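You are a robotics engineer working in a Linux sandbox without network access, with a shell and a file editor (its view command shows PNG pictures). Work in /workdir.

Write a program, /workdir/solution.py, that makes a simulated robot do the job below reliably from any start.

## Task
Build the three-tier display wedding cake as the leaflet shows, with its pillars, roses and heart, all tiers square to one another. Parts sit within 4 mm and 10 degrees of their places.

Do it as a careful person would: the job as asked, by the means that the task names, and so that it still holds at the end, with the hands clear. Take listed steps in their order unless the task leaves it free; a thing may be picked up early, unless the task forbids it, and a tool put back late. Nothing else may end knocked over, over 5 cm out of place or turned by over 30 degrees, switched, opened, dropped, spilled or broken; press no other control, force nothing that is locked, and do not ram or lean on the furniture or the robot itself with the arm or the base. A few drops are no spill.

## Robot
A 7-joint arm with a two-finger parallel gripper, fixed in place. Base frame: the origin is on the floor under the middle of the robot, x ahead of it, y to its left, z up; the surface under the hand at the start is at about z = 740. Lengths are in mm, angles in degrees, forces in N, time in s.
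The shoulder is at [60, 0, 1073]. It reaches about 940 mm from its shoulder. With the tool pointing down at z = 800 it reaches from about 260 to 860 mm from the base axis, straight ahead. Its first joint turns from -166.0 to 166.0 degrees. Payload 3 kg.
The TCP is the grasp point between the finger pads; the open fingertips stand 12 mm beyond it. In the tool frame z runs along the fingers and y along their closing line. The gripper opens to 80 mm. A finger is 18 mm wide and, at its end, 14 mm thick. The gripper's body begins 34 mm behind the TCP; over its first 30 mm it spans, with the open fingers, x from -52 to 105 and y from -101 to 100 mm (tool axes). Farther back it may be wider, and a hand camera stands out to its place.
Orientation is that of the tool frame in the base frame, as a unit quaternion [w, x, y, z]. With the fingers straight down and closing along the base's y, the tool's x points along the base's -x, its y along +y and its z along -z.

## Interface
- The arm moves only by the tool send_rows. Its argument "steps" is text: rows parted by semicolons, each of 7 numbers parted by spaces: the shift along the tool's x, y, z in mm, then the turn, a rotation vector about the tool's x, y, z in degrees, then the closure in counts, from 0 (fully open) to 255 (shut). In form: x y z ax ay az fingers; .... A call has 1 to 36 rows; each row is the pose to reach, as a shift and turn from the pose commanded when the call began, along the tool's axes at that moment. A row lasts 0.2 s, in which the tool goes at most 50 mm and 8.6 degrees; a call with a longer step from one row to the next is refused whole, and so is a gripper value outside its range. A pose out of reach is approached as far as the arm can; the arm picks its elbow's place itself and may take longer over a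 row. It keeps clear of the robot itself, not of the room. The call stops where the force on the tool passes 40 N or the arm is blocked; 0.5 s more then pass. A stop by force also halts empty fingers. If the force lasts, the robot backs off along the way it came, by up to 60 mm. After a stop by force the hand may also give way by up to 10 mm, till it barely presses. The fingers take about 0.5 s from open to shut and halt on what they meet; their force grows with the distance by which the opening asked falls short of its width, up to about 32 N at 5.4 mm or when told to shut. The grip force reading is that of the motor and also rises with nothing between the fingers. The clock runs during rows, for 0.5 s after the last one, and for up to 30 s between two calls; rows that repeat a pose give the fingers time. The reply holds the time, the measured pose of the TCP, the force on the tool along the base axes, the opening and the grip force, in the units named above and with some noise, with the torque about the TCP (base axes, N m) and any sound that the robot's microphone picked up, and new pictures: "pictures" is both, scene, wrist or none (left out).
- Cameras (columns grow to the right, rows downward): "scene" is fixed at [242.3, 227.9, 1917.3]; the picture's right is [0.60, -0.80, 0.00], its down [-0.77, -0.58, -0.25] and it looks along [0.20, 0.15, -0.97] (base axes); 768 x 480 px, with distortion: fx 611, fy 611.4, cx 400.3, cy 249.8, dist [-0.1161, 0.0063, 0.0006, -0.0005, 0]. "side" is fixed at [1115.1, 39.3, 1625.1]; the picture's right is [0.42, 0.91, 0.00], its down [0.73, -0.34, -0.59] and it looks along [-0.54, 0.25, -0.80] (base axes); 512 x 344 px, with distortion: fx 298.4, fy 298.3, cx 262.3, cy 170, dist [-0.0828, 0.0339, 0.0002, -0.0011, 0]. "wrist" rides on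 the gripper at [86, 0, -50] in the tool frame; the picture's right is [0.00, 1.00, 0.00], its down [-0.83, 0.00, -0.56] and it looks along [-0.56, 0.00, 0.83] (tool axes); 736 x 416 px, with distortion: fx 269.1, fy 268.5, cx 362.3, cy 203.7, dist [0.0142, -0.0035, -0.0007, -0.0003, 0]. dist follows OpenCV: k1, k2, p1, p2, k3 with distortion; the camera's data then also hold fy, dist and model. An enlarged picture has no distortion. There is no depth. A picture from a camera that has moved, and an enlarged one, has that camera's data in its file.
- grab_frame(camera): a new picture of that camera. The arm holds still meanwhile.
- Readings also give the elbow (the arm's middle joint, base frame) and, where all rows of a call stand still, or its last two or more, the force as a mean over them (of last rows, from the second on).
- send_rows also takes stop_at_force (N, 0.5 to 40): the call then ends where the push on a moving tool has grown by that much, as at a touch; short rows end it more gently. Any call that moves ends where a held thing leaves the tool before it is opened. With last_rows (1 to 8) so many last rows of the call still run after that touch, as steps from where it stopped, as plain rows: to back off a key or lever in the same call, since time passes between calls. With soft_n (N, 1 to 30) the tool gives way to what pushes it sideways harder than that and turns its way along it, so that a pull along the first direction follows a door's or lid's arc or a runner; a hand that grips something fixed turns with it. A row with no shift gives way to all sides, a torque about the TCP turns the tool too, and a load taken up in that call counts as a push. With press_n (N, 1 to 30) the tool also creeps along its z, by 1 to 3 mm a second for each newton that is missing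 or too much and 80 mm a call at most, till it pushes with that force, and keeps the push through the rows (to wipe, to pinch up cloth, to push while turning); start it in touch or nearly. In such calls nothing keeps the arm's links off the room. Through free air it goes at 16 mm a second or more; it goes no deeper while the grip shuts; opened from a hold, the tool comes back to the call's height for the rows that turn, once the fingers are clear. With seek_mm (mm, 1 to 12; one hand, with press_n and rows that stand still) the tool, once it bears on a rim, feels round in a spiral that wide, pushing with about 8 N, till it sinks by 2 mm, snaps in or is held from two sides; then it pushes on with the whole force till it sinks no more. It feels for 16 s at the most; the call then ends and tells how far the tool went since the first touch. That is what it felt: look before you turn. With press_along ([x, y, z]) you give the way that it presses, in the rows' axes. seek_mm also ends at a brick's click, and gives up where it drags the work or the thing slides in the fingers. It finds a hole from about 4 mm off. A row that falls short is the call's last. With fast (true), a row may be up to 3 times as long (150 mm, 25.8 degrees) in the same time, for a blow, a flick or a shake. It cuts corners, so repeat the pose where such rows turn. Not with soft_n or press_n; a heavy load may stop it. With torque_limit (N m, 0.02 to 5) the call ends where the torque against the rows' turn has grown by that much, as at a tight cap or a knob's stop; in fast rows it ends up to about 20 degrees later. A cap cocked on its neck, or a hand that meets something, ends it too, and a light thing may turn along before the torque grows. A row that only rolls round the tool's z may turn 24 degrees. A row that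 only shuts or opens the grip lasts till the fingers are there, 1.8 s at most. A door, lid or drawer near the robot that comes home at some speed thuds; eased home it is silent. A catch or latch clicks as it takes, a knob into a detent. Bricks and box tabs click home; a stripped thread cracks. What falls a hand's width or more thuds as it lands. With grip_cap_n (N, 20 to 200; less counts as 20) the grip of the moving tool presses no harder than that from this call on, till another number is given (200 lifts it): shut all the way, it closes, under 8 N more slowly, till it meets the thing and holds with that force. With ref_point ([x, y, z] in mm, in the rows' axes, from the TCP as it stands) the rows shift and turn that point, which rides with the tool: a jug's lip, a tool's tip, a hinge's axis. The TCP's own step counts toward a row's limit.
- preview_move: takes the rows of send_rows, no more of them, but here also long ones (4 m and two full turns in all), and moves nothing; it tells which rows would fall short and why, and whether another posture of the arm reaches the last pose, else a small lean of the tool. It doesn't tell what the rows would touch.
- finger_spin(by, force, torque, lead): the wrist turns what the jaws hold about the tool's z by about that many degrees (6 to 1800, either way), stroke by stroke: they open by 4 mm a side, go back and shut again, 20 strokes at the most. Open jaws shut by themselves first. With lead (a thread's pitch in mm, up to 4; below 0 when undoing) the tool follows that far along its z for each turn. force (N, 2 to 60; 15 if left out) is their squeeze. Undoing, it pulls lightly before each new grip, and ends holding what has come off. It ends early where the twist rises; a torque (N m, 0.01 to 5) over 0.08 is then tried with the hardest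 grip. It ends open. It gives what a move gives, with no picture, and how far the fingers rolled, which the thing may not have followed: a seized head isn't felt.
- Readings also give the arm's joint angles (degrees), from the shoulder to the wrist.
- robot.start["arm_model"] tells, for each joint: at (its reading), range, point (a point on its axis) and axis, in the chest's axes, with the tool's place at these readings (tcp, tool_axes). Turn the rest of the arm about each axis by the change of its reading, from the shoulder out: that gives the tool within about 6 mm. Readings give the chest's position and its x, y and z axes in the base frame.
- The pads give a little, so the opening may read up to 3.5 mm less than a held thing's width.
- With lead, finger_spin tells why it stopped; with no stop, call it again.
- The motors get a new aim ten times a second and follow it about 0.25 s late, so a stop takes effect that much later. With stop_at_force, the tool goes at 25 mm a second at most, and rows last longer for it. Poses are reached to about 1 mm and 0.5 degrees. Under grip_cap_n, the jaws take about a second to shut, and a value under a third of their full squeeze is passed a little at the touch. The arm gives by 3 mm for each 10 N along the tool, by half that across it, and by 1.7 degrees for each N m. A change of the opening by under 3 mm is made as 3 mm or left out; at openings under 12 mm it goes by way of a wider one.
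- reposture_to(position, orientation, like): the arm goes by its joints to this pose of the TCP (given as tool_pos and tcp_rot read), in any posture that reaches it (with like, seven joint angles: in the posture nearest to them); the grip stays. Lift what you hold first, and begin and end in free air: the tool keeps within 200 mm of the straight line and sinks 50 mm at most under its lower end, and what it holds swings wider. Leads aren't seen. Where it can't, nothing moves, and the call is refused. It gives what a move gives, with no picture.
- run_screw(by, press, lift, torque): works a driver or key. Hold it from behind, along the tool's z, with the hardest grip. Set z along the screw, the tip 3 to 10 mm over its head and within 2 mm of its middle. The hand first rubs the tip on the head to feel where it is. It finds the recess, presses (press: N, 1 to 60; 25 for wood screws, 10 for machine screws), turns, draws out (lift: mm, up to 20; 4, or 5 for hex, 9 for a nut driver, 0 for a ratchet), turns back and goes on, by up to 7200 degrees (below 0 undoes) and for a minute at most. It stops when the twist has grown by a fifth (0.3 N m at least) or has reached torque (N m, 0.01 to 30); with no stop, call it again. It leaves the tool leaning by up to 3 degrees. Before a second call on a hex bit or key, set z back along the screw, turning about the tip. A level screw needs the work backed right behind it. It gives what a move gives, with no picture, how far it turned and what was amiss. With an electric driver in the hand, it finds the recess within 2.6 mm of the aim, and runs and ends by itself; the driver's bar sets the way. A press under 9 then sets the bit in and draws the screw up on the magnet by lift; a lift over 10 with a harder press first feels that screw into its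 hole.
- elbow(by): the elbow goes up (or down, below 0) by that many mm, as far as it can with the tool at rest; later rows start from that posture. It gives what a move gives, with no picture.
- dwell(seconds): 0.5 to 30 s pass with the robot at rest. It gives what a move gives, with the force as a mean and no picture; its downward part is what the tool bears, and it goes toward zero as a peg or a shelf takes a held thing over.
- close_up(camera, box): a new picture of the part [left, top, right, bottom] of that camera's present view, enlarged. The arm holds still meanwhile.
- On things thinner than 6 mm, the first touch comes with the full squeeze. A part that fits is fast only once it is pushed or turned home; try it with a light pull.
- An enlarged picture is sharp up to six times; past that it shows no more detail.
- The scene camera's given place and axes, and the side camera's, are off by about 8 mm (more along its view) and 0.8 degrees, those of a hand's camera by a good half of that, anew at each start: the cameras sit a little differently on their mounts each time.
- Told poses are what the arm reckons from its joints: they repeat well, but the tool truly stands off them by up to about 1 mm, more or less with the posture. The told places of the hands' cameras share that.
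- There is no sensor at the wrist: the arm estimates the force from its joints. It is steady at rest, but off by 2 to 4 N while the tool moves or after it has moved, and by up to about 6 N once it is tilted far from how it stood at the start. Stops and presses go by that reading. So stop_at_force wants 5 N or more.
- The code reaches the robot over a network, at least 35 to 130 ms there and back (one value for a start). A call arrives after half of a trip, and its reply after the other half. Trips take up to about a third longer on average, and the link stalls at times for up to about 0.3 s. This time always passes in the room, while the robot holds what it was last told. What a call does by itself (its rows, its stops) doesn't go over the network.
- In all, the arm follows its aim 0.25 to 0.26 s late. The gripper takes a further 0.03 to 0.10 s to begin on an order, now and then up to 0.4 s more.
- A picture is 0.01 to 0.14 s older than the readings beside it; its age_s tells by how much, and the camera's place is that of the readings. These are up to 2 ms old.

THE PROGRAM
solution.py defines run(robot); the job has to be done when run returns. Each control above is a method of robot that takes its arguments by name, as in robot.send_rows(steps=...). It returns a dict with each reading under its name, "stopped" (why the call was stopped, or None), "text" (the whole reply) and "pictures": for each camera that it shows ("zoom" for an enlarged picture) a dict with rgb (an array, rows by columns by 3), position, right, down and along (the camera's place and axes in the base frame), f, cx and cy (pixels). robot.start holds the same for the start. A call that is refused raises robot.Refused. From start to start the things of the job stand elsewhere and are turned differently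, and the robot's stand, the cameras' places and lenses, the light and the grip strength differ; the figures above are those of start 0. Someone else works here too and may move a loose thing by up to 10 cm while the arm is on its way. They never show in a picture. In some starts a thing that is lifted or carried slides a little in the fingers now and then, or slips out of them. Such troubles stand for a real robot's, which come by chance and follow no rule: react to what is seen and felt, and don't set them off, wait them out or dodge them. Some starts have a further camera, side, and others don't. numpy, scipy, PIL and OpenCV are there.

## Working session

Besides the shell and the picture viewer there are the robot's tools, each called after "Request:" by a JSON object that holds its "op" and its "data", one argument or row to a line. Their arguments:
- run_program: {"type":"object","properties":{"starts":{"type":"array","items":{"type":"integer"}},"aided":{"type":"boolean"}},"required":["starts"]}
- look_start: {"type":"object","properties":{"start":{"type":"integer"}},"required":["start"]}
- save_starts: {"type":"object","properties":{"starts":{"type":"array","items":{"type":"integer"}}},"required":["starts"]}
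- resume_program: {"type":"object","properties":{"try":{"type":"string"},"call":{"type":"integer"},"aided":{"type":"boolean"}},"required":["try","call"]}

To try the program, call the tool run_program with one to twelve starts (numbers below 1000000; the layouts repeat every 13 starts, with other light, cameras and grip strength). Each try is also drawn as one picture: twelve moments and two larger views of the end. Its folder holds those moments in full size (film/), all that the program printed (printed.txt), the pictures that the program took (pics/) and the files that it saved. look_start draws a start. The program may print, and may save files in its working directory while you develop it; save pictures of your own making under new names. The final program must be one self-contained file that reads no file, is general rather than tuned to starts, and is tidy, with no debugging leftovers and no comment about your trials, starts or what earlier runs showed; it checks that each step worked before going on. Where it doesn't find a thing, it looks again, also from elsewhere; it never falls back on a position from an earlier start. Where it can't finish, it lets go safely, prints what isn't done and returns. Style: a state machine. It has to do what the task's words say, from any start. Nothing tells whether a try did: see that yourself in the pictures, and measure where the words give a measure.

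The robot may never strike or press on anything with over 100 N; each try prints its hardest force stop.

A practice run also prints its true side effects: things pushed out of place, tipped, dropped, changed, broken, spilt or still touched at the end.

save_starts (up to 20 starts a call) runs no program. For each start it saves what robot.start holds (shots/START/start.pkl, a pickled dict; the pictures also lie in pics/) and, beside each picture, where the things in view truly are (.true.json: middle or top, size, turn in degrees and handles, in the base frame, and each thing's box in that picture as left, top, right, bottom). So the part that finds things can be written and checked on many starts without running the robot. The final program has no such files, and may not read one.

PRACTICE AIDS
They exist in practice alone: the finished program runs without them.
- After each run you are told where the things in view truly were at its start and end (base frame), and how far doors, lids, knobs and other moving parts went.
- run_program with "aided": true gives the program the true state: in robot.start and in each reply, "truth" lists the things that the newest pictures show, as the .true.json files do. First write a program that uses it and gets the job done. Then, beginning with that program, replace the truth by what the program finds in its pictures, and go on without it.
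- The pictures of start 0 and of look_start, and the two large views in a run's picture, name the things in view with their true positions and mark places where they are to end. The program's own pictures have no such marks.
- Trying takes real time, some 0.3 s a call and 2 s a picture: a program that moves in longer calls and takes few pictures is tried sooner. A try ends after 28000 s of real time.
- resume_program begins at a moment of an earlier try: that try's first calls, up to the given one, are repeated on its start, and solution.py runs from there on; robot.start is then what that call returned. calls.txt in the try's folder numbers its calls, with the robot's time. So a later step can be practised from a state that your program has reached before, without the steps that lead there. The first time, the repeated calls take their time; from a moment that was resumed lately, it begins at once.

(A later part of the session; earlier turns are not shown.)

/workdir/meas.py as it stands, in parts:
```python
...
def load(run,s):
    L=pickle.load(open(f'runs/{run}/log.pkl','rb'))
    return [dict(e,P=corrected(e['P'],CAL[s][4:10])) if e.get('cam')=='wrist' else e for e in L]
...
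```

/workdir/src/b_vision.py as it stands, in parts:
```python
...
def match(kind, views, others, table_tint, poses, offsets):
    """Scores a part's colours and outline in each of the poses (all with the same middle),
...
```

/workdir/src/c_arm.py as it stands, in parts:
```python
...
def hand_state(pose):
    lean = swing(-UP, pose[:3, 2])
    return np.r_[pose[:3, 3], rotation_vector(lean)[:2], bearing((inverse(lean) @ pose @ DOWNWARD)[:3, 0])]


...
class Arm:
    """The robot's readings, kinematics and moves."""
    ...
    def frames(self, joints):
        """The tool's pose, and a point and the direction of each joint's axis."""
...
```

View /workdir/runs/017_start55/film.png

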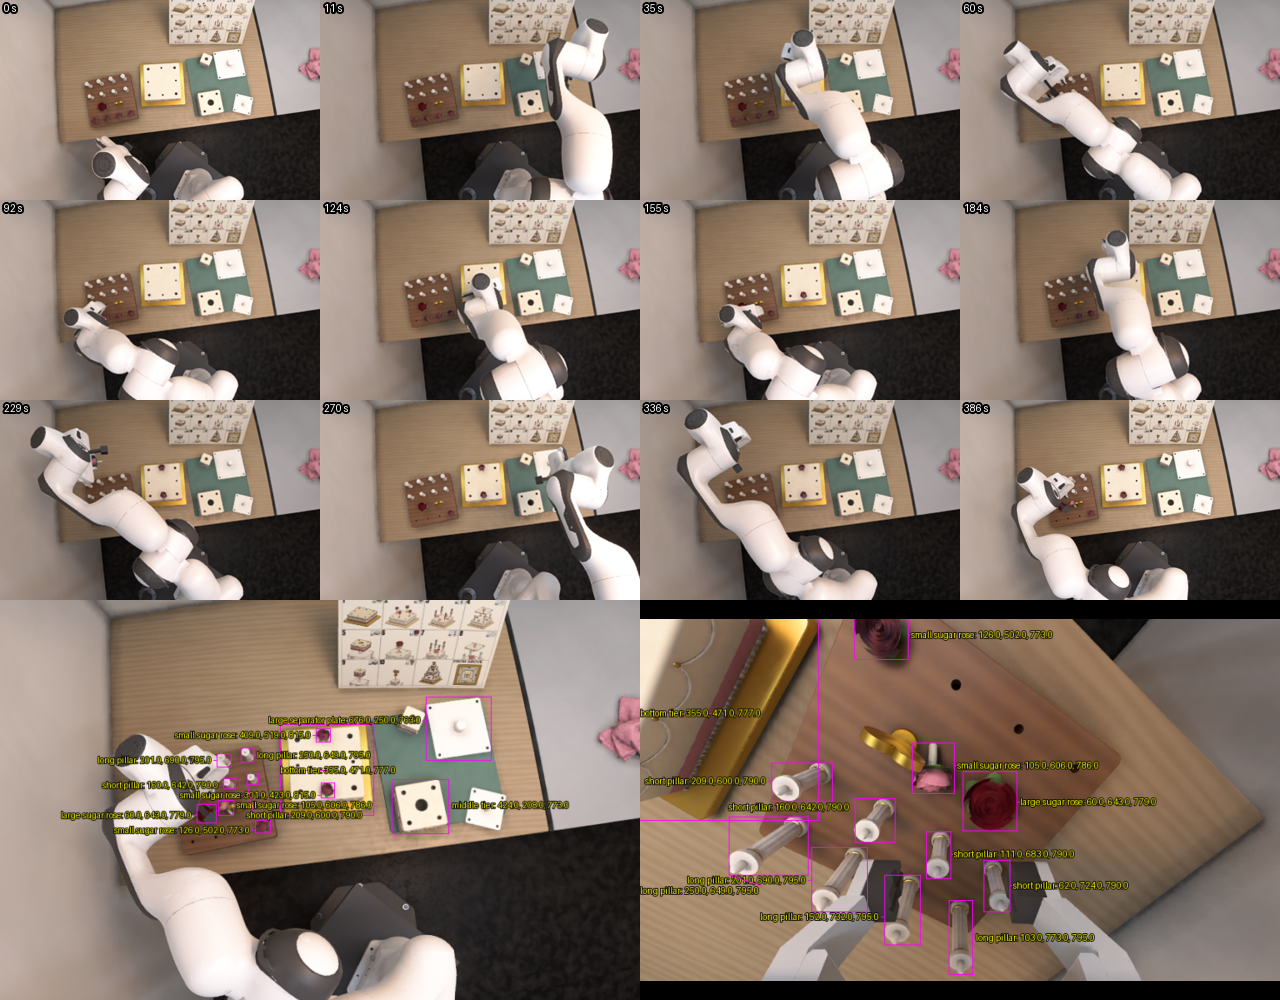

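```bash
cd /workdir && grep -h -B1 -A2 " seek " runs/017_*/debug.txt | cut -c1-190; grep -h "left" runs/01[457]_*/debug.txt | awk '{print $5}' | sort -n | awk '{printf "%s ", $1}' | fold -w 200; python3 - <<'E'
from lib import *
L=pickle.load(open('runs/017_start55/log.pkl','rb'))
for i,e in enumerate(L['views']):
    if i>=44: print(i,e['tag'],e['joints'],hand_state(e['tool']))
E
sed -n 150,160p runs/017_start55/calls.txt | cut -c1-300
```

```text
[238 v67 cpu75] STOP send_rows stopped in row 3: it sank and bears again, or is held from two sides;  [355.7, 276.2, 831.1] [0.2, -2.2, 1.0]
[238 v67 cpu75]    seek [ -0.1  -0.3 -17.9]
[238 v67 cpu75]    left -0.5 [0.36 0.09 0.48] [ 0.2 -2.2  1. ] 31.4
[238 v67 cpu75] == release 
--
[192 v57 cpu57] STOP send_rows stopped in row 3: it sank and bears again, or is held from two sides;  [436.0, 309.9, 832.7] [0.7, -3.8, 1.4]
[192 v57 cpu57]    seek [ -0.6  -1.2 -17. ]
[192 v57 cpu57]    left -0.8 [0.01 1.24 0.78] [ 0.7 -3.8  1.4] 31.3
[192 v57 cpu57] == release 
--
[184 v58 cpu111] STOP send_rows stopped in row 3: it sank and bears again, or is held from two sides;  [467.1, 462.7, 832.0] [-2.1, 2.6, -1.5]
[184 v58 cpu111]    seek [ -2.2   2.3 -18.8]
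[184 v58 cpu111]    left -3.0 [ 1.99 -2.83  2.98] [-2.1  2.6 -1.5] 31.2
[184 v58 cpu111] == release 
--
[57 v18 cpu23] STOP send_rows stopped in row 7: the force on the tool changed by as much as was aske [301.1, 429.6, 849.8] [1.3, 1.2, -0.1]
[58 v18 cpu23]    seek [  1.3  -5.3 -18.7]
[58 v18 cpu23]    left -3.9 [-1.83  4.62  3.92] [4.6 5.  4.9] 31.3
[58 v18 cpu23] == release 
-37.9 -35.5 -33.9 -31.4 -31.1 -30.8 -29.2 -28.0 -3.9 -3.0 -3.0 -2.4 -2.3 -2.2 -2.1 -1.8 -1.8 -1.7 -1.7 -1.7 -1.7 -1.6 -1.6 -1.6 -1.5 -1.5 -1.5 -1.4 -1.3 -1.3 -1.3 -1.3 -1.3 -1.3 -1.2 -1.2 -1.1 -1.1 -1
.1 -1.1 -1.1 -1.0 -1.0 -1.0 -1.0 -1.0 -0.9 -0.9 -0.9 -0.9 -0.9 -0.8 -0.8 -0.8 -0.8 -0.8 -0.8 -0.7 -0.6 -0.6 -0.6 -0.6 -0.6 -0.6 -0.6 -0.6 -0.6 -0.6 -0.6 -0.5 -0.5 -0.5 -0.5 -0.5 -0.5 -0.5 -0.5 -0.5 -0
.5 -0.5 -0.5 -0.5 -0.4 -0.4 -0.4 -0.4 -0.4 -0.4 -0.4 -0.4 -0.4 -0.4 -0.4 -0.4 -0.4 -0.4 -0.4 -0.3 -0.3 -0.3 -0.3 -0.3 -0.3 -0.3 -0.3 -0.3 -0.3 -0.3 -0.3 -0.3 -0.3 -0.3 -0.3 -0.3 -0.3 -0.2 -0.2 -0.2 -0
.2 -0.2 -0.2 -0.2 -0.2 -0.2 -0.2 -0.2 -0.2 -0.2 -0.2 -0.2 -0.1 -0.1 -0.1 -0.1 -0.1 -0.1 -0.1 -0.1 -0.1 -0.1 -0.1 -0.1 -0.1 -0.1 -0.1 -0.1 -0.1 -0.1 -0.1 -0.1 -0.0 -0.0 -0.0 -0.0 -0.0 -0.0 -0.0 -0.0 -0
.0 -0.0 -0.0 0.0 0.0 0.0 0.0 0.0 send_rows send_rows send_rows 0.1 0.1 0.1 0.1 0.1 0.1 0.1 0.1 0.1 0.1 0.1 0.1 0.1 0.1 0.1 0.1 0.1 0.1 0.1 0.1 0.1 0.1 0.1 0.1 0.2 0.2 0.2 0.2 0.2 0.2 0.2 0.2 0.2 0.2 0
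.2 0.2 0.2 0.2 0.2 0.2 0.3 0.3 0.3 0.3 0.3 0.3 0.3 0.3 0.3 0.3 0.3 0.3 0.3 0.3 0.3 0.3 0.4 0.4 0.4 0.4 0.4 0.4 0.4 0.4 0.4 0.4 0.4 0.5 0.5 0.5 0.5 0.5 0.5 0.5 0.5 0.6 0.6 0.6 0.6 0.6 0.6 0.7 0.7 0.7 0
.7 0.7 0.7 0.7 0.8 0.8 0.8 0.8 0.8 0.9 0.9 1.0 1.0 1.0 1.0 1.0 1.1 1.1 1.2 1.2 1.4 1.5 1.6 1.8 1.8 1.8 2.5 2.5 2.6 3.4 31.7 31.9 34.6 34.6 34.9 34.9 35.3 37.7 44 set_down [-14.4  32.5  70.6 151.5  23.7  -6.9 -78.5] [301.1  430.9  869.5   34.6    6.49 101.07]
45 set_down [-14.4  32.5  70.6 151.5  23.7  -6.9 -78.5] [301.1  430.9  869.5   34.6    6.49 101.07]
46 survey [-40.2 -24.9 124.4  95.2  33.6  80.6  50.8] [ -20.    613.7  1075.5    -6.62   13.34   26.  ]
47 survey [-58.4  27.9 127.4 135.3  -7.7  65.8  81.7] [ 213.7   409.8  1076.      1.39   15.01   -5.32]
48 survey [-94.2  22.3 121.3 129.5  -5.3  67.3  74.6] [ 473.6   211.4  1077.3     9.92   10.94  -42.47]
49 survey [-113.4  -19.3  138.8  102.2   14.1   63.7   -6.7] [ 605.6   312.4  1046.1     0.03   -0.11   27.41]
50 survey [-111.    15.6  135.8  129.7    3.7   67.1   67.6] [ 473.4   211.1  1076.6    10.29   11.14  -42.83]
51 survey [-72.7  21.6 140.  135.4   0.9  65.4  74.4] [ 213.1   410.   1076.      1.34   14.89   -4.97]
52 survey [-49.9 -20.1 137.3  96.   27.5  77.7  54.6] [ -20.2   613.7  1076.6    -6.41   13.51   25.89]
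53 survey [-77.1 -42.3 140.5  68.6  26.1  77.9  -7.5] [ 217.9   715.1  1046.7    -0.3     0.21   73.17]
54 survey [-102.2  -48.5  134.6   53.3   30.   102.9   -8.6] [ 458.7   568.5  1076.5   -11.32    8.96   51.37]
55 survey [-96.3 -28.4 116.7 101.2  27.1  67.8 -14.6] [ 604.7   310.4  1047.8    -0.25    0.06   26.96]
56 survey [-117.1  -18.4  143.   102.1   12.2   63.5   -5.3] [ 605.7   311.9  1046.     -0.11   -0.03   27.07]
57 survey [-104.3  -47.6  138.8   52.6   27.2  102.9   -7.1] [ 458.8   568.   1076.8   -11.7     9.31   51.01]
58 survey [-76.  -42.4 139.   69.3  27.1  77.7  -8.2] [ 217.1   714.3  1045.9    -0.07    0.09   73.17]
59 survey [-75.4 -42.8 137.9  69.1  27.8  77.8  -8.1] [ 217.5   714.7  1047.2     0.      0.     72.75]
60 survey [-75.2 -42.8 137.7  69.3  28.   77.8  -8.7] [ 217.    714.2  1046.4     0.09    0.07   73.33]
61 survey [-75.  -42.9 137.5  69.4  28.1  77.6  -8.2] [ 217.2   714.9  1046.2     0.16   -0.02   72.75]
62 survey [-103.6  -49.   136.2   51.6   29.3  103.9   -8.2] [ 458.8   568.2  1076.    -11.84    9.47   51.53]
63 survey [-101.4  -24.   124.1  102.1   21.9   65.3  -11.3] [ 604.5   310.8  1046.4     0.14   -0.08   26.96]
64 survey [-105.1    0.2  128.   115.4    0.6   79.9    2.3] [ 515.1   194.7  1077.1    -5.14   14.26   20.46]
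65 survey [-80.    6.1 140.3 121.   -2.2  78.9   8.1] [ 296.9   403.5  1075.1   -12.37    8.96   53.49]
66 survey [-61.  -30.9 137.2  80.6  19.2  91.6  -6.3] [  89.    630.1  1076.8   -14.84    2.03   81.9 ]
150 270.3 s grab_frame
151 271.8 s elbow
152 275.0 s send_rows
153 275.1 s grab_frame
154 276.4 s elbow
155 280.2 s send_rows
156 281.1 s elbow
157 284.2 s send_rows
158 284.3 s grab_frame
159 285.2 s elbow
160 288.0 s send_rows
```

Request:
{"op": "save_starts", "data": {
  "starts": [1020,1021,1022,1023,1024,1025,1026,1027,1028,1029,1030,1031,1032,1033,1034,1035,1036,1037,1038,1039]
}}

```text
shots/1020: start.pkl, pics/000_scene.true.json, pics/000_wrist.true.json, pics/000_side.true.json
shots/1021: start.pkl, pics/000_scene.true.json, pics/000_wrist.true.json, pics/000_side.true.json
shots/1022: start.pkl, pics/000_scene.true.json, pics/000_wrist.true.json, pics/000_side.true.json
shots/1023: start.pkl, pics/000_scene.true.json, pics/000_wrist.true.json, pics/000_side.true.json
shots/1024: start.pkl, pics/000_scene.true.json, pics/000_wrist.true.json, pics/000_side.true.json
shots/1025: start.pkl, pics/000_scene.true.json, pics/000_wrist.true.json, pics/000_side.true.json
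shots/1026: start.pkl, pics/000_scene.true.json, pics/000_wrist.true.json, pics/000_side.true.json
shots/1027: start.pkl, pics/000_scene.true.json, pics/000_wrist.true.json, pics/000_side.true.json
shots/1028: start.pkl, pics/000_scene.true.json, pics/000_wrist.true.json, pics/000_side.true.json
shots/1029: start.pkl, pics/000_scene.true.json, pics/000_wrist.true.json, pics/000_side.true.json
shots/1030: start.pkl, pics/000_scene.true.json, pics/000_wrist.true.json, pics/000_side.true.json
shots/1031: start.pkl, pics/000_scene.true.json, pics/000_wrist.true.json, pics/000_side.true.json
shots/1032: start.pkl, pics/000_scene.true.json, pics/000_wrist.true.json, pics/000_side.true.json
shots/1033: start.pkl, pics/000_scene.true.json, pics/000_wrist.true.json, pics/000_side.true.json
shots/1034: start.pkl, pics/000_scene.true.json, pics/000_wrist.true.json, pics/000_side.true.json
shots/1035: start.pkl, pics/000_scene.true.json, pics/000_wrist.true.json, pics/000_side.true.json
shots/1036: start.pkl, pics/000_scene.true.json, pics/000_wrist.true.json, pics/000_side.true.json
shots/1037: start.pkl, pics/000_scene.true.json, pics/000_wrist.true.json, pics/000_side.true.json
shots/1038: start.pkl, pics/000_scene.true.json, pics/000_wrist.true.json, pics/000_side.true.json
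shots/1039: start.pkl, pics/000_scene.true.json, pics/000_wrist.true.json, pics/000_side.true.json
```

Request:
{"op": "save_starts", "data": {
  "starts": [1040,1041,1042,1043,1044,1045,1046,1047,1048,1049,1050,1051,1052,1053,1054,1055,1056,1057,1058,1059]
}}

```text
shots/1040: start.pkl, pics/000_scene.true.json, pics/000_wrist.true.json, pics/000_side.true.json
shots/1041: start.pkl, pics/000_scene.true.json, pics/000_wrist.true.json, pics/000_side.true.json
shots/1042: start.pkl, pics/000_scene.true.json, pics/000_wrist.true.json, pics/000_side.true.json
shots/1043: start.pkl, pics/000_scene.true.json, pics/000_wrist.true.json, pics/000_side.true.json
shots/1044: start.pkl, pics/000_scene.true.json, pics/000_wrist.true.json, pics/000_side.true.json
shots/1045: start.pkl, pics/000_scene.true.json, pics/000_wrist.true.json, pics/000_side.true.json
shots/1046: start.pkl, pics/000_scene.true.json, pics/000_wrist.true.json, pics/000_side.true.json
shots/1047: start.pkl, pics/000_scene.true.json, pics/000_wrist.true.json, pics/000_side.true.json
shots/1048: start.pkl, pics/000_scene.true.json, pics/000_wrist.true.json, pics/000_side.true.json
shots/1049: start.pkl, pics/000_scene.true.json, pics/000_wrist.true.json, pics/000_side.true.json
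shots/1050: start.pkl, pics/000_scene.true.json, pics/000_wrist.true.json, pics/000_side.true.json
shots/1051: start.pkl, pics/000_scene.true.json, pics/000_wrist.true.json, pics/000_side.true.json
shots/1052: start.pkl, pics/000_scene.true.json, pics/000_wrist.true.json, pics/000_side.true.json
shots/1053: start.pkl, pics/000_scene.true.json, pics/000_wrist.true.json, pics/000_side.true.json
shots/1054: start.pkl, pics/000_scene.true.json, pics/000_wrist.true.json, pics/000_side.true.json
shots/1055: start.pkl, pics/000_scene.true.json, pics/000_wrist.true.json, pics/000_side.true.json
shots/1056: start.pkl, pics/000_scene.true.json, pics/000_wrist.true.json, pics/000_side.true.json
shots/1057: start.pkl, pics/000_scene.true.json, pics/000_wrist.true.json, pics/000_side.true.json
shots/1058: start.pkl, pics/000_scene.true.json, pics/000_wrist.true.json, pics/000_side.true.json
shots/1059: start.pkl, pics/000_scene.true.json, pics/000_wrist.true.json, pics/000_side.true.json
```

```bash
cd /workdir && grep -E "left 3[0-9]\.|left -[23][0-9]\." runs/01[1457]_*/debug.txt | cut -c1-150; ls runs/015_start47; grep -n -A12 "def push_home" runs/015_start47/*.py | head -30; python3 - <<'E'
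from lib import *
class R: start=pickle.load(open('/workdir/shots/3/start.pkl','rb'))
a=Arm(R); print(a.limits.T)
for j4 in (90,100,110,120): print(j4,hand_state(a.frames(np.array([45,0,0,j4,0,180-j4,0.]))[0]))
E
```

```text
runs/014_start26/debug.txt:[513 v142 cpu121]    left -28.0 [  0.1    0.56 -27.95] [ 0.5  1.1 -0.2] 45.3
runs/014_start32/debug.txt:[225 v99 cpu109]    left -30.8 [  1.48   1.79 -30.78] [ 0.1 -1.1 -1.4] 32.0
runs/014_start32/debug.txt:[228 v101 cpu109]    left -29.2 [  0.66   0.06 -29.16] [ 0.4 -0.4 -0.6] 32.0
runs/014_start38/debug.txt:[434 v125 cpu150]    left -31.1 [  0.18   0.88 -31.15] [-1.3 -1.2  1.3] 31.4
runs/014_start38/debug.txt:[437 v127 cpu151]    left -37.9 [ -0.23  -0.2  -37.87] [-2.2  0.   0.2] 31.4
runs/014_start38/debug.txt:[440 v129 cpu151]    left -33.9 [  0.52  -0.74 -33.85] [-1.1 -0.5  0.8] 31.4
runs/014_start38/debug.txt:[443 v131 cpu151]    left -35.5 [ -0.86   0.5  -35.52] [-0.3  0.4 -0.2] 31.4
runs/014_start38/debug.txt:[446 v133 cpu152]    left -31.4 [  1.13   0.16 -31.4 ] [-0.6 -0.4 -0.2] 31.4
runs/015_start47/debug.txt:[273 v75 cpu61]    left 31.7 [  0.01   1.71 -31.66] [-3.5  2.3 -1.1] 31.4
runs/015_start50/debug.txt:[743 v258 cpu207]    left 34.9 [  0.45  -1.17 -34.92] [-1.1 -1.4  0.5] 31.3
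runs/015_start50/debug.txt:[811 v278 cpu212]    left 34.6 [  0.22   1.2  -34.58] [ 0.2  0.7 -1.1] 31.3
runs/015_start50/debug.txt:[814 v280 cpu213]    left 34.9 [  1.48  -1.09 -34.95] [ 0.2  1.7 -0.6] 31.3
runs/015_start50/debug.txt:[818 v282 cpu213]    left 34.6 [  1.67  -1.52 -34.61] [-0.2  1.1 -0.2] 31.3
runs/015_start50/debug.txt:[829 v286 cpu214]    left 31.9 [  1.18   0.29 -31.86] [ 0.7  0.7 -2.6] 31.3
runs/017_start55/debug.txt:[114 v34 cpu30]    left 37.7 [ -1.52  -1.92 -37.75] [-1.5  0.1  3. ] 32.4
runs/017_start55/debug.txt:[136 v44 cpu33]    left 35.3 [ -0.32  -1.45 -35.32] [0.9 2.3 2.6] 32.4
calls.txt
debug.txt
film
film.png
log.pkl
pics
printed.txt
solution.py
1577:    def push_home(self):
1578-        """Eases a part on that has stopped in the mouth of its seat.  The hand gives way toward the
1579-        middle at each stop, so each push starts from where the last one ended."""
1580-        before = self.part.kind.depth - 1.5
1581-        while 2.5 < self.height_left() < before - 0.5:
1582-            before = self.height_left()
1583-            self.arm.rise(-before - 4, 1.5, stop_at_force=2 * TOUCH)
1584-            self.check_grip()
1585-
1586-    # ---- states
1587-
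1588-    def survey(self):
1589-        bench, steps = self.bench, STEPS[self.reviewed:][:1] if self.stocked else STEPS
[[-164.  -99. -164.    6. -164.  -33. -209.]
 [ 164.   99.  164.  174.  164.  179.  119.]]
90 [ 451.97  391.93 1264.35   -0.01    0.01   45.  ]
100 [ 457.98  397.94 1196.41   -0.01    0.01   45.  ]
110 [ 455.55  395.51 1128.04   -0.01    0.01   45.  ]
120 [ 444.77  384.73 1061.29   -0.01    0.01   45.  ]
```

```bash
cd /workdir && cat > t.py <<'E'
import glob,re,numpy as np
for f in sorted(glob.glob('runs/01[1457]_*/debug.txt')):
    groups={}
    for l in open(f):
        m=re.match(r'\[(\d+) v\d+ cpu\d+\]\s+fit (.*) \[v(\d+)\] hand share (\S+) d \[(.*?)\] \[(.*?)\]',l)
        if m: groups.setdefault((int(m[1]),m[2],int(m[3])),[]).append((float(m[4]),np.array(m[5].split(),float),np.array(m[6].split(),float)))
    for k,g in groups.items():
        if len(g)>1 and max(x[0] for x in g)>.6 or np.linalg.norm(g[0][1])>2.6: print(f[5:16],k,len(g),'first %.2f'%g[0][0],g[0][1],g[0][2][1],'| all',' '.join('%.0f'%(100*np.nan_to_num(x[0])) for x in g))
E
python3 t.py | cut -c1-170
```

```text
014_start26 (369, 'long pillar', 100) 15 first 0.86 [-0.22  0.03 -0.03] 0.17 | all 86 46 49 44 36 63 39 41 23 40 45 48 26 24 24
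014_start26 (390, 'long pillar', 105) 15 first 0.86 [-0.27 -0.58 -0.28] 0.14 | all 86 58 53 51 29 63 32 35 33 26 46 46 29 36 27
014_start26 (415, 'long pillar', 110) 15 first 0.88 [-0.25 -0.65 -0.01] 0.17 | all 88 46 52 45 31 65 42 46 35 38 49 40 27 36 26
014_start26 (483, 'middle tier', 132) 15 first 0.87 [-0.05 -0.62  4.04] 0.08 | all 87 35 30 18 29 87 21 21 16 38 16 20 21 13 23
014_start26 (510, 'large rose', 139) 15 first 0.85 [-0.29 -0.21 -0.06] -2.97 | all 85 80 64 56 59 66 68 61 79 62 53 56 44 61 45
014_start26 (513, 'large rose', 140) 15 first 0.80 [-0.27 -0.21 -0.28] -2.37 | all 80 85 59 45 56 57 82 59 73 55 62 53 68 54 45
014_start26 (517, 'large rose', 142) 15 first 0.82 [-0.07 -0.05 -0.02] 0.15 | all 82 72 63 46 59 54 69 60 51 61 52 54 68 63 56
014_start26 (546, 'short pillar', 149) 15 first 0.88 [-0.33 -0.41 -0.21] 0.44 | all 88 57 54 62 45 49 58 48 49 51 37 51 39 56 40
014_start26 (549, 'short pillar', 150) 15 first 0.84 [-0.29 -0.28 -0.22] 0.6 | all 84 53 62 55 49 61 57 45 43 42 33 48 36 45 34
014_start26 (574, 'short pillar', 155) 15 first 0.85 [-0.34 -0.43  1.35] 0.4 | all 85 62 41 51 36 57 60 42 35 37 47 54 38 32 27
014_start26 (599, 'short pillar', 160) 15 first 0.77 [-0.27 -0.42 -0.2 ] 0.49 | all 77 67 54 53 38 51 43 49 45 35 47 49 36 58 33
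014_start26 (621, 'short pillar', 165) 15 first 0.83 [-0.26 -0.35 -0.42] 0.57 | all 83 67 53 52 38 51 47 46 46 32 42 42 31 57 25
014_start26 (656, 'small plate', 175) 15 first 0.88 [ 0.07 -0.42 -0.05] -0.04 | all 88 42 46 28 27 46 34 42 22 11 38 27 24 30 14
014_start26 (659, 'small plate', 176) 15 first 0.85 [ 0.04 -0.4   0.14] -0.05 | all 85 34 54 28 23 40 37 43 27 14 35 29 25 31 16
014_start26 (693, 'top tier', 186) 15 first 0.75 [-0.86 -0.51  0.65] -0.94 | all 75 35 39 24 0 49 47 39 42 34 13 15 21 35 6
014_start26 (737, 'top tier', 200) 15 first 0.75 [-0.44 -0.52  0.24] -1.02 | all 75 33 39 24 0 43 41 39 25 32 15 12 7 40 9
014_start26 (740, 'top tier', 201) 15 first 0.73 [-0.25 -0.62  0.33] -0.91 | all 73 38 48 16 0 38 42 41 39 20 20 15 18 23 13
014_start26 (767, 'heart', 208) 15 first 0.77 [ 0.18 -0.02 -0.38] -0.98 | all 77 67 52 46 53 56 57 33 31 42 26 21 23 24 17
014_start26 (771, 'heart', 209) 15 first 0.75 [-0.01  0.02 -0.47] -0.42 | all 75 60 39 42 47 55 41 34 28 32 18 24 24 22 12
014_start27 (132, 'small rose', 40) 15 first 0.89 [0.06 0.31 0.4 ] -0.07 | all 89 62 58 63 55 74 61 51 51 60 71 58 51 51 58
014_start27 (230, 'small rose', 67) 1 first 0.95 [ 0.43 -0.16  2.72] 0.94 | all 95
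014_start27 (304, 'long pillar', 84) 15 first 0.88 [-0.3   0.11 -0.36] 0.02 | all 88 59 63 48 35 68 42 39 39 37 49 50 32 41 26
014_start27 (324, 'long pillar', 89) 15 first 0.88 [-0.36  0.06 -0.49] 0.43 | all 88 57 62 58 40 58 45 43 47 26 44 53 31 30 33
014_start27 (349, 'long pillar', 94) 15 first 0.88 [-0.47  0.23 -0.39] 0.02 | all 88 56 49 57 32 58 49 35 35 37 52 63 30 41 33
014_start27 (514, 'short pillar', 145) 15 first 0.87 [-0.21  0.01 -0.58] 0.77 | all 87 65 52 65 38 54 52 52 56 38 48 43 34 61 30
014_start27 (539, 'short pillar', 150) 15 first 0.85 [ 0.14  0.17 -0.06] 0.25 | all 85 69 59 59 40 59 48 52 44 46 48 53 36 51 35
014_start27 (564, 'short pillar', 155) 15 first 0.86 [-0.26  0.03 -0.34] 0.37 | all 86 71 52 52 38 55 49 51 36 40 45 58 35 48 31
014_start27 (618, 'small plate', 170) 15 first 0.79 [ 0.22  0.06 -0.22] -0.01 | all 79 50 56 34 32 51 50 50 33 24 44 42 37 28 27
014_start27 (621, 'small plate', 171) 15 first 0.77 [ 0.12 -0.23  0.54] -0.07 | all 77 38 58 30 26 43 39 48 25 22 37 38 39 21 22
014_start27 (655, 'top tier', 181) 15 first 0.77 [1.23 0.19 0.88] -1.2 | all 77 44 41 29 38 56 47 38 28 40 34 28 30 41 27
014_start27 (658, 'top tier', 182) 15 first 0.88 [ 1.32 -0.13  0.9 ] -2.05 | all 88 61 38 31 42 39 47 37 34 32 25 28 20 37 26
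014_start27 (685, 'heart', 189) 15 first 0.88 [ 0.31  0.66 -0.08] -0.25 | all 88 75 61 68 59 65 64 57 62 56 51 57 49 53 58
014_start27 (688, 'heart', 190) 15 first 0.82 [ 0.13  0.27 -0.32] 0.07 | all 82 75 52 65 44 60 47 54 50 38 48 45 35 47 26
014_start28 (64, 'top tier', 21) 15 first 0.78 [ 0.55 -1.   -0.17] 0.35 | all 78 24 0 21 0 16 20 0 30 0 13 9 10 33 0
014_start28 (67, 'top tier', 22) 15 first 0.71 [ 0.52 -0.9   0.1 ] 0.28 | all 71 27 0 27 0 21 25 0 24 0 10 11 20 39 0
014_start28 (140, 'small rose', 39) 15 first 0.88 [-0.   -0.72  0.65] -1.0 | all 88 82 70 72 67 72 83 59 91 66 40 68 50 76 35
014_start28 (215, 'long pillar', 57) 15 first 0.83 [-0.51 -0.98 -1.26] -0.14 | all 83 60 39 43 33 43 46 22 37 21 40 52 24 33 17
014_start28 (240, 'long pillar', 62) 15 first 0.83 [-0.17 -0.98 -0.21] -0.09 | all 83 54 43 44 24 59 34 29 34 18 41 39 26 31 16
014_start28 (264, 'long pillar', 67) 15 first 0.74 [-0.3  -1.26 -0.39] 0.65 | all 74 51 41 56 25 50 37 29 35 23 39 49 20 34 24
014_start28 (286, 'long pillar', 71) 15 first 0.90 [-0.16 -1.37 -0.28] 0.5 | all 90 48 48 51 38 71 43 34 33 30 34 37 30 31 28
014_start28 (289, 'long pillar', 72) 15 first 0.83 [-0.12 -0.81 -0.04] 0.26 | all 83 54 54 48 35 56 48 34 28 33 34 42 23 24 20
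014_start28 (326, 'large plate', 82) 15 first 0.90 [-0.   -1.14  0.  ] -0.21 | all 90 28 39 21 30 26 26 23 22 22 18 18 20 20 21
014_start28 (329, 'large plate', 83) 15 first 0.89 [-0.06 -0.95  0.01] 0.09 | all 89 27 35 22 38 26 24 29 20 24 20 20 17 18 18
014_start28 (369, 'middle tier', 94) 15 first 0.80 [ 0.26 -1.22  0.47] 0.03 | all 80 33 22 13 34 30 17 26 10 20 9 11 23 13 16
014_start28 (392, 'large rose', 101) 15 first 0.69 [-0.17 -0.45 -0.19] -1.06 | all 69 75 67 53 64 66 72 64 71 62 52 53 50 61 42
014_start28 (395, 'large rose', 102) 15 first 0.84 [-0.06 -0.57  0.11] 0.03 | all 84 55 60 47 57 54 62 58 49 59 49 54 68 57 61
014_start28 (427, 'short pillar', 110) 15 first 0.79 [-0.36 -0.95 -0.08] 0.66 | all 79 62 46 52 29 52 49 42 40 30 45 41 33 37 22
014_start28 (451, 'short pillar', 115) 15 first 0.80 [-0.24 -1.38 -0.04] 0.38 | all 80 54 52 44 33 55 46 48 37 23 41 34 26 25 23
014_start28 (475, 'short pillar', 120) 15 first 0.87 [-0.29 -1.2  -0.39] 0.51 | all 87 55 52 52 42 50 41 48 45 35 38 43 36 42 25
014_start28 (499, 'short pillar', 125) 15 first 0.80 [-0.39 -0.96  0.11] 0.41 | all 80 61 53 47 32 46 50 50 32 34 34 43 32 38 28
014_start28 (540, 'small plate', 136) 15 first 0.84 [-0.54 -1.08 -0.22] 0.01 | all 84 38 18 41 20 48 26 40 21 9 24 9 26 19 14
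014_start28 (574, 'top tier', 146) 15 first 0.62 [-0.6  -1.23  0.56] -0.64 | all 62 24 47 19 0 27 29 28 20 30 7 18 9 30 8
014_start28 (577, 'top tier', 147) 15 first 0.66 [-0.64 -1.65  0.28] -0.82 | all 66 30 43 26 0 28 29 30 26 16 11 14 10 25 4
014_start28 (604, 'heart', 154) 15 first 0.78 [ 0.18 -0.52 -0.49] -0.8 | all 78 55 53 48 49 54 56 37 34 38 27 32 31 26 20
014_start28 (608, 'heart', 155) 15 first 0.68 [-0.18 -0.98 -0.33] 0.02 | all 68 57 35 40 50 53 39 27 30 30 21 25 19 26 19
014_start30 (145, 'small rose', 45) 15 first 0.86 [0.05 0.18 0.55] -0.01 | all 86 87 69 75 69 69 89 61 90 63 38 67 52 76 34
014_start30 (169, 'small rose', 50) 15 first 0.89 [0.06 0.59 0.75] -0.17 | all 89 80 77 70 71 71 85 64 86 72 54 68 46 81 40
014_start30 (178, 'small rose', 52) 15 first 0.87 [0.02 0.29 0.65] -1.01 | all 87 84 78 71 73 71 86 63 87 70 42 43 36 83 33
014_start30 (270, 'long pillar', 76) 15 first 0.87 [ 0.29  0.56 -0.85] 0.47 | all 87 54 53 40 31 51 56 38 36 29 38 54 38 47 27
014_start30 (294, 'long pillar', 81) 15 first 0.86 [ 0.15  0.4  -0.59] 0.45 | all 86 61 44 57 30 61 48 33 34 28 44 54 41 43 26
014_start30 (318, 'long pillar', 86) 15 first 0.84 [-0.02  0.41 -0.44] 0.05 | all 84 61 55 48 25 55 51 39 26 31 46 60 30 37 26
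014_start30 (343, 'long pillar', 91) 15 first 0.87 [-0.25  0.47 -0.11] 0.48 | all 87 43 53 46 26 55 33 43 29 28 44 46 30 27 19
014_start30 (376, 'large plate', 102) 15 first 0.89 [-0.1   0.3  -0.13] -0.01 | all 89 51 45 19 0 32 23 39 17 0 24 23 17 15 41
014_start30 (414, 'middle tier', 113) 15 first 0.80 [-0.22  0.26  0.01] -0.18 | all 80 30 22 14 0 19 15 30 10 31 11 9 21 7 14
014_start30 (438, 'large rose', 120) 15 first 0.88 [ 0.04  0.4  -0.41] 0.61 | all 88 85 83 63 62 62 74 57 59 59 57 62 57 59 44
014_start30 (441, 'large rose', 121) 15 first 0.87 [-0.1   0.27 -0.33] -0.39 | all 87 86 62 59 56 46 67 42 54 44 45 44 70 46 49
014_start30 (497, 'short pillar', 134) 15 first 0.84 [-0.01  0.54 -0.26] 0.56 | all 84 57 49 40 40 52 51 47 44 34 40 44 38 50 29
014_start30 (518, 'short pillar', 138) 15 first 0.87 [-0.36  0.49 -0.65] 0.42 | all 87 73 48 53 38 53 63 43 36 36 37 41 32 31 31
014_start30 (521, 'short pillar', 139) 15 first 0.82 [-0.38  0.1  -1.03] 0.16 | all 82 63 46 53 32 55 46 42 52 30 43 44 30 33 22
014_start30 (541, 'short pillar', 143) 15 first 0.89 [-0.38  0.33 -0.32] 0.78 | all 89 66 48 41 42 63 58 39 31 37 35 42 33 33 30
014_start30 (579, 'small plate', 154) 15 first 0.60 [-0.09  0.23  0.12] 0.5 | all 60 41 70 19 22 49 40 38 36 12 36 29 26 27 14
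014_start30 (582, 'small plate', 155) 15 first 0.68 [-0.5   0.14  0.21] 0.33 | all 68 46 65 28 19 42 34 38 17 13 23 30 18 31 19
014_start30 (612, 'top tier', 165) 15 first 0.71 [0.   0.72 0.06] 0.36 | all 71 44 0 33 0 14 15 0 18 0 11 15 14 28 0
014_start30 (617, 'top tier', 166) 15 first 0.72 [ 0.09  0.55 -0.21] 0.31 | all 72 36 0 19 0 27 17 0 14 0 13 15 14 32 0
014_start30 (687, 'heart', 186) 15 first 0.79 [0.8  0.09 0.61] -0.8 | all 79 87 62 15 54 57 27 42 29 37 26 27 40 24 35
014_start30 (691, 'heart', 187) 15 first 0.74 [-0.05  0.24  0.34] 0.09 | all 74 62 67 24 28 27 46 11 47 13 15 23 17 23 9
014_start32 (221, 'small rose', 96) 15 first 0.88 [ 0.15 -0.82  1.05] 1.18 | all 88 86 88 68 80 81 89 75 81 81 62 71 58 66 60
014_start32 (225, 'small rose', 97) 15 first 0.71 [ 0.21 -0.34  1.32] 2.34 | all 71 68 66 66 69 70 68 45 80 66 44 37 42 47 37
014_start32 (228, 'small rose', 99) 7 first 0.79 [-0.04  0.03 -0.12] -0.46 | all 79 85 70 74 52 86 97
014_start38 (77, 'top tier', 28) 15 first 0.65 [-0.48 -0.05  2.4 ] 0.54 | all 65 26 41 20 27 34 42 32 17 20 22 34 15 24 17
014_start38 (270, 'small rose', 77) 6 first 0.88 [ 0.06 -0.06  0.47] 1.34 | all 88 86 80 74 69 94
014_start38 (370, 'small rose', 104) 2 first 0.80 [ 0.07 -0.39  0.86] 0.13 | all 80 100
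014_start38 (434, 'small rose', 123) 15 first 0.83 [ 0.04 -0.71  0.53] -0.22 | all 83 86 78 84 73 78 93 68 92 76 51 71 55 84 51
014_start38 (437, 'small rose', 125) 3 first 0.88 [-0.1   0.09 -0.99] 1.98 | all 88 90 95
014_start38 (440, 'small rose', 127) 15 first 0.87 [-0.07 -0.15 -0.38] -0.39 | all 87 90 70 84 69 67 86 66 93 71 50 81 53 80 51
014_start38 (446, 'small rose', 131) 15 first 0.85 [-0.05 -0.13 -0.19] -0.29 | all 85 88 72 84 70 75 82 63 96 71 49 80 52 83 51
014_start38 (449, 'small rose', 133) 15 first 0.85 [-0.11  0.28 -0.76] -0.53 | all 85 70 80 60 87 86 82 82 73 68 83 88 85 88 59
014_start38 (457, 'small rose', 135) 15 first 0.72 [-0.14  0.11 -0.99] -0.75 | all 72 63 84 57 83 88 68 85 68 79 87 84 80 72 55
014_start38 (568, 'long pillar', 166) 15 first 0.90 [-0.28 -0.9  -0.07] -0.0 | all 90 51 50 51 33 74 51 33 27 34 47 43 28 28 27
014_start38 (593, 'long pillar', 171) 15 first 0.85 [-0.32 -0.49 -0.98] -0.25 | all 85 56 52 41 29 53 47 35 29 29 48 59 31 39 27
014_start38 (618, 'long pillar', 176) 15 first 0.84 [-0.13 -0.41 -0.44] -0.03 | all 84 55 60 56 35 57 39 34 40 29 42 48 27 37 24
014_start38 (643, 'long pillar', 181) 15 first 0.85 [-0.18 -0.47 -0.61] -0.09 | all 85 53 59 61 36 62 38 30 26 30 47 43 24 34 26
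014_start38 (718, 'middle tier', 203) 15 first 0.82 [-0.25 -0.82 -0.03] -0.12 | all 82 26 25 13 45 29 17 23 11 30 8 14 31 15 18
014_start38 (748, 'large rose', 211) 15 first 0.85 [-0.26 -0.14  0.13] -2.59 | all 85 86 64 49 57 63 84 60 73 60 53 56 70 63 44
014_start38 (802, 'short pillar', 224) 15 first 0.88 [-0.46 -0.51 -0.83] 0.64 | all 88 71 51 53 41 58 49 47 38 35 35 39 28 45 27
014_start38 (827, 'short pillar', 229) 15 first 0.79 [-0.31 -0.78 -0.4 ] 0.29 | all 79 69 57 50 37 54 49 45 36 33 40 47 27 57 28
014_start38 (844, 'short pillar', 234) 15 first 0.79 [-0.28 -0.51 -0.69] 0.59 | all 79 66 52 62 36 56 60 48 50 33 37 41 30 59 25
014_start38 (879, 'small plate', 244) 15 first 0.88 [-0.05 -0.62  0.01] 0.07 | all 88 49 51 27 22 50 32 48 37 19 17 17 23 27 18
014_start38 (882, 'small plate', 245) 15 first 0.85 [ 0.28 -0.62  0.26] 0.06 | all 85 52 41 30 27 46 34 44 36 21 15 14 26 29 21
014_start38 (910, 'top tier', 255) 15 first 0.70 [-0.42 -0.42  0.7 ] -0.13 | all 70 36 45 19 0 31 37 49 42 26 13 19 6 40 10
014_start38 (913, 'top tier', 256) 15 first 0.72 [-0.53 -1.02  1.  ] -0.69 | all 72 24 43 16 0 43 42 43 41 31 21 13 19 39 21
014_start38 (942, 'heart', 263) 15 first 0.80 [ 0.03 -0.67 -0.74] -0.3 | all 80 64 53 54 51 56 52 34 35 40 33 33 27 31 25
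014_start38 (945, 'heart', 264) 15 first 0.78 [-0.09 -0.27 -0.94] -0.39 | all 78 63 41 48 36 54 36 41 32 35 27 30 22 35 14
015_start45 (259, 'long pillar', 74) 15 first 0.89 [-0.19  0.35 -0.48] 0.2 | all 89 57 58 53 35 61 53 40 36 29 50 57 34 49 24
015_start45 (298, 'long pillar', 84) 15 first 0.86 [-0.32  0.23 -1.03] 0.22 | all 86 60 54 54 39 56 43 42 33 29 50 47 34 33 27
015_start45 (322, 'long pillar', 89) 15 first 0.86 [-0.44  0.04 -0.67] 0.02 | all 86 64 50 59 28 58 46 38 36 36 48 50 32 42 29
015_start45 (400, 'middle tier', 111) 15 first 0.83 [ 0.23 -0.17  0.47] -0.09 | all 83 31 22 21 0 42 21 31 21 0 14 18 38 14 0
015_start45 (460, 'short pillar', 126) 15 first 0.87 [-0.29 -0.05 -0.46] 0.4 | all 87 67 62 62 59 60 63 61 54 54 52 47 53 50 52
015_start45 (463, 'short pillar', 127) 15 first 0.82 [-0.17  0.29 -0.13] 0.43 | all 82 59 58 57 46 54 61 43 44 45 52 48 39 60 31
015_start45 (485, 'short pillar', 131) 15 first 0.89 [-0.06  0.45 -0.31] 0.58 | all 89 72 71 66 59 59 45 64 50 59 46 41 54 58 55
015_start45 (488, 'short pillar', 132) 15 first 0.88 [-0.2  -0.04 -0.29] 0.77 | all 88 58 62 56 48 46 49 46 39 38 43 55 44 41 33
015_start45 (510, 'short pillar', 137) 15 first 0.84 [-0.18  0.3  -0.53] 0.69 | all 84 59 59 57 44 55 50 56 42 38 45 37 44 48 33
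015_start45 (532, 'short pillar', 141) 15 first 0.89 [-0.3   0.29 -0.29] 0.62 | all 89 76 60 58 59 62 62 64 41 55 54 53 58 44 58
015_start45 (535, 'short pillar', 142) 15 first 0.82 [-0.2   0.16 -0.46] 0.66 | all 82 62 49 46 44 51 58 43 42 36 42 55 44 56 41
015_start45 (567, 'small plate', 152) 15 first 0.90 [ 0.28  0.17 -0.17] -0.09 | all 90 45 55 33 62 50 52 50 26 37 47 44 41 28 32
015_start45 (570, 'small plate', 153) 15 first 0.86 [-0.17  0.2  -0.18] 0.01 | all 86 47 48 30 44 52 31 46 34 33 33 20 35 26 34
015_start45 (605, 'top tier', 163) 15 first 0.77 [-0.51  0.29 -0.09] -1.12 | all 77 44 48 30 0 35 42 52 33 0 26 24 23 44 0
015_start45 (608, 'top tier', 164) 15 first 0.78 [-0.35  0.29 -0.02] -1.27 | all 78 33 48 39 0 28 41 39 29 0 22 22 24 41 0
015_start45 (642, 'heart', 175) 15 first 0.80 [ 0.51 -0.    0.98] -0.47 | all 80 66 63 34 58 63 53 25 52 26 26 37 35 42 33
015_start46 (148, 'small rose', 45) 15 first 0.89 [-0.    0.21  0.76] -0.65 | all 89 81 72 73 71 75 94 70 97 73 52 72 62 85 41
015_start46 (215, 'long pillar', 61) 15 first 0.89 [ 0.02  0.22 -0.5 ] -0.22 | all 89 64 58 60 29 60 58 36 38 27 47 47 30 38 21
015_start46 (232, 'long pillar', 66) 15 first 0.86 [-0.08  0.18 -0.61] 0.51 | all 86 57 49 40 33 63 52 44 44 33 45 54 29 42 24
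015_start46 (255, 'long pillar', 71) 15 first 0.88 [-0.47  0.09 -0.87] -0.3 | all 88 61 53 47 32 54 47 40 40 34 47 60 32 36 29
015_start46 (355, 'middle tier', 98) 15 first 0.86 [-0.32  0.23 -0.11] -0.19 | all 86 34 33 12 0 38 28 31 13 0 13 14 32 11 14
015_start46 (381, 'large rose', 106) 15 first 0.89 [-0.02  0.18  0.75] -0.72 | all 89 89 64 54 63 72 77 65 65 72 68 69 76 63 57
015_start46 (411, 'short pillar', 114) 15 first 0.89 [-0.29  0.19 -0.51] 0.84 | all 89 62 63 56 41 55 60 59 44 32 49 52 34 39 28
015_start46 (432, 'short pillar', 119) 15 first 0.87 [-0.22  0.16 -0.41] 0.8 | all 87 65 51 59 41 56 51 47 52 33 44 46 32 53 31
015_start46 (453, 'short pillar', 123) 15 first 0.89 [-0.56  0.35 -0.55] 0.3 | all 89 73 61 59 57 60 48 56 49 50 59 52 54 43 51
015_start46 (480, 'short pillar', 129) 15 first 0.84 [-0.36  0.27 -0.37] 0.86 | all 84 70 48 53 44 59 57 51 45 38 42 47 31 46 35
015_start46 (515, 'small plate', 139) 15 first 0.89 [ 0.04  0.41 -0.03] 0.15 | all 89 73 52 27 20 55 39 43 34 32 42 31 41 24 35
015_start46 (518, 'small plate', 140) 15 first 0.88 [-0.09  0.18  0.39] 0.3 | all 88 61 39 24 17 41 40 44 27 29 43 29 29 31 27
015_start46 (555, 'top tier', 151) 15 first 0.84 [-0.81 -0.16  0.64] 0.28 | all 84 45 48 37 41 59 36 48 31 32 21 37 33 30 32
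015_start46 (582, 'heart', 158) 15 first 0.84 [ 0.27  0.45 -0.48] -0.61 | all 84 59 59 68 61 72 65 52 61 57 50 54 62 60 54
015_start46 (585, 'heart', 159) 15 first 0.81 [ 0.03  0.09 -0.61] 0.22 | all 81 74 45 59 47 60 49 51 46 40 45 43 29 44 29
015_start47 (186, 'small rose', 54) 2 first 0.90 [-0.22 -0.7   0.15] -0.97 | all 90 100
015_start47 (273, 'small rose', 73) 3 first 0.90 [-0.18 -0.09 -1.51] 1.91 | all 90 93 95
015_start47 (277, 'small rose', 75) 2 first 0.88 [-0.11  0.11 -0.34] 0.63 | all 88 95
015_start48 (118, 'small rose', 41) 15 first 0.89 [-0.   -0.33  0.28] -0.51 | all 89 82 69 80 66 65 86 54 89 65 40 68 42 72 40
015_start49 (179, 'small rose', 46) 2 first 0.87 [-0.24 -0.43 -1.13] 0.0 | all 87 95
015_start49 (238, 'small rose', 61) 6 first 0.83 [-0.06  0.21  0.39] -0.84 | all 83 86 80 72 63 97
015_start49 (286, 'long pillar', 74) 15 first 0.89 [-0.32 -0.05 -0.07] 0.11 | all 89 56 56 55 32 66 37 37 33 30 44 37 30 29 25
015_start49 (305, 'long pillar', 78) 15 first 0.90 [-0.36  0.13 -0.23] 0.42 | all 90 49 49 53 42 67 38 35 36 46 39 38 33 34 24
015_start49 (308, 'long pillar', 79) 15 first 0.84 [-0.38  0.07 -0.31] 0.2 | all 84 62 55 52 39 59 51 37 35 41 42 52 31 35 22
015_start49 (332, 'long pillar', 84) 15 first 0.73 [-0.1   0.24 -0.5 ] -0.12 | all 73 63 55 44 31 53 47 33 35 30 43 44 34 48 30
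015_start49 (351, 'long pillar', 89) 15 first 0.86 [-0.3   0.05 -0.  ] 0.24 | all 86 45 57 44 33 52 29 33 30 35 52 40 32 41 28
015_start49 (423, 'middle tier', 110) 15 first 0.89 [0.03 0.02 0.11] -0.07 | all 89 21 18 18 0 31 22 21 17 20 5 18 21 16 12
015_start49 (426, 'middle tier', 111) 15 first 0.88 [0.18 0.28 0.06] -0.23 | all 88 25 19 15 0 35 22 17 11 0 5 16 26 14 16
015_start49 (453, 'large rose', 118) 15 first 0.90 [-0.37 -0.1  -1.16] -2.73 | all 90 78 69 57 64 64 67 58 72 65 55 60 47 77 42
015_start49 (456, 'large rose', 119) 15 first 0.89 [-0.42  0.03 -1.  ] -3.52 | all 89 86 60 61 53 58 75 59 66 64 66 48 70 59 52
015_start49 (487, 'short pillar', 127) 15 first 0.88 [-0.36  0.1  -0.38] 0.73 | all 88 60 57 61 50 60 43 45 32 36 41 53 36 43 36
015_start49 (509, 'short pillar', 131) 15 first 0.89 [-0.36  0.1  -0.25] 0.56 | all 89 56 52 53 47 67 41 46 23 41 46 39 37 34 32
015_start49 (512, 'short pillar', 132) 15 first 0.84 [-0.47  0.05 -0.18] 0.7 | all 84 69 61 56 43 59 47 51 38 31 41 46 31 56 28
015_start49 (534, 'short pillar', 136) 15 first 0.89 [-0.59  0.32 -0.2 ] 0.39 | all 89 67 55 50 45 56 46 39 36 41 39 44 36 33 35
015_start49 (537, 'short pillar', 137) 15 first 0.88 [-0.36 -0.01 -0.1 ] 0.65 | all 88 63 58 56 55 57 49 50 40 44 40 37 38 41 32
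015_start49 (562, 'short pillar', 142) 15 first 0.79 [-0.36  0.22  0.06] 0.82 | all 79 63 50 49 31 43 44 41 44 42 34 46 25 53 24
015_start49 (600, 'small plate', 153) 15 first 0.84 [-0.17  0.1  -0.26] 0.18 | all 84 56 38 32 11 44 53 41 37 32 29 37 37 34 28
015_start49 (634, 'top tier', 163) 15 first 0.70 [-0.5   0.61  0.44] -0.88 | all 70 29 42 23 0 46 41 42 39 0 8 30 5 24 0
015_start49 (637, 'top tier', 164) 15 first 0.79 [-0.41  0.56  0.76] -0.83 | all 79 41 47 18 0 55 41 47 41 0 18 18 7 33 0
015_start49 (663, 'heart', 171) 15 first 0.83 [-0.04  0.28 -0.31] -0.44 | all 83 62 47 56 48 52 45 33 44 40 26 28 27 23 22
015_start49 (666, 'heart', 172) 15 first 0.74 [ 0.03  0.27 -0.25] -0.19 | all 74 61 38 48 41 58 39 40 54 36 29 31 16 27 17
015_start50 (363, 'small rose', 158) 1 first 1.00 [0.45 0.05 2.69] 0.57 | all 100
015_start50 (699, 'small rose', 242) 9 first 0.79 [0.12 0.01 1.32] -0.3 | all 79 81 66 84 68 79 84 66 100
015_start50 (743, 'small rose', 256) 2 first 0.83 [-0.13 -0.28  0.79] -2.48 | all 83 99
015_start50 (811, 'small rose', 276) 15 first 0.86 [-0.2  -0.34 -1.51] 0.35 | all 86 84 89 95 91 85 84 82 83 86 82 80 86 81 87
015_start50 (814, 'small rose', 278) 15 first 0.77 [0.04 0.21 0.25] 0.58 | all 77 81 83 75 86 58 82 60 88 72 70 64 74 63 68
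015_start50 (818, 'small rose', 280) 3 first 0.79 [0.09 0.08 0.1 ] 1.02 | all 79 80 94
015_start50 (823, 'small rose', 282) 15 first 0.86 [ 0.38 -0.5   2.7 ] -0.23 | all 86 90 80 71 77 91 92 84 93 90 73 83 84 81 89
015_start50 (829, 'small rose', 284) 15 first 0.79 [-0.07  0.25 -0.67] 0.74 | all 79 82 89 90 93 77 87 79 86 86 87 87 84 85 81
015_start50 (833, 'small rose', 286) 15 first 0.87 [-0.17  0.54 -0.18] -0.17 | all 87 87 74 94 78 89 82 87 83 81 74 73 93 74 97
017_start44 (413, 'large rose', 112) 11 first 0.67 [0.1  0.44 0.81] -0.07 | all 67 79 67 66 66 70 61 65 64 60 64
017_start44 (627, 'heart', 165) 2 first 0.78 [ 0.21  0.48 -0.7 ] -0.69 | all 78 64
017_start47 (547, 'large rose', 145) 9 first 0.76 [-0.19 -0.31 -0.07] -1.76 | all 76 79 60 62 61 70 63 75 61
017_start47 (680, 'small plate', 179) 2 first 0.69 [ 0.49 -0.38 -0.45] -0.03 | all 69 68
017_start47 (683, 'small plate', 180) 2 first 0.74 [-0.36 -0.21 -0.52] 0.13 | all 74 62
017_start47 (740, 'heart', 198) 3 first 0.76 [ 0.01 -0.45 -0.42] -1.21 | all 76 63 60
017_start48 (417, 'large rose', 115) 8 first 0.75 [-0.23 -0.3  -0.04] -2.13 | all 75 83 63 67 65 71 63 63
017_start48 (420, 'large rose', 116) 6 first 0.79 [-0.37 -0.29 -0.81] -2.94 | all 79 76 73 64 64 66
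017_start48 (479, 'short pillar', 129) 2 first 0.78 [-0.36 -0.38 -0.41] 0.47 | all 78 64
017_start48 (525, 'short pillar', 139) 2 first 0.77 [-0.31 -0.39  0.17] 0.56 | all 77 68
017_start48 (557, 'small plate', 149) 2 first 0.74 [ 0.07 -0.49 -0.05] 0.09 | all 74 63
017_start48 (624, 'heart', 168) 2 first 0.78 [-0.04 -0.31 -0.52] -1.18 | all 78 65
017_start50 (205, 'small rose', 70) 1 first 0.98 [0.41 1.34 2.57] -1.27 | all 98
017_start51 (525, 'short pillar', 145) 5 first 0.79 [-0.38  0.47  0.02] 0.75 | all 79 61 63 62 61
017_start51 (619, 'heart', 175) 4 first 0.78 [-0.16  0.6  -0.44] -0.19 | all 78 74 62 71
017_start55 (114, 'small rose', 32) 11 first 0.79 [0.16 0.59 1.68] 0.59 | all 79 65 95 70 94 82 72 80 76 74 67
017_start55 (136, 'small rose', 42) 5 first 0.70 [-0.28 -1.27 -2.79] 0.02 | all 70 69 93 65 87
```

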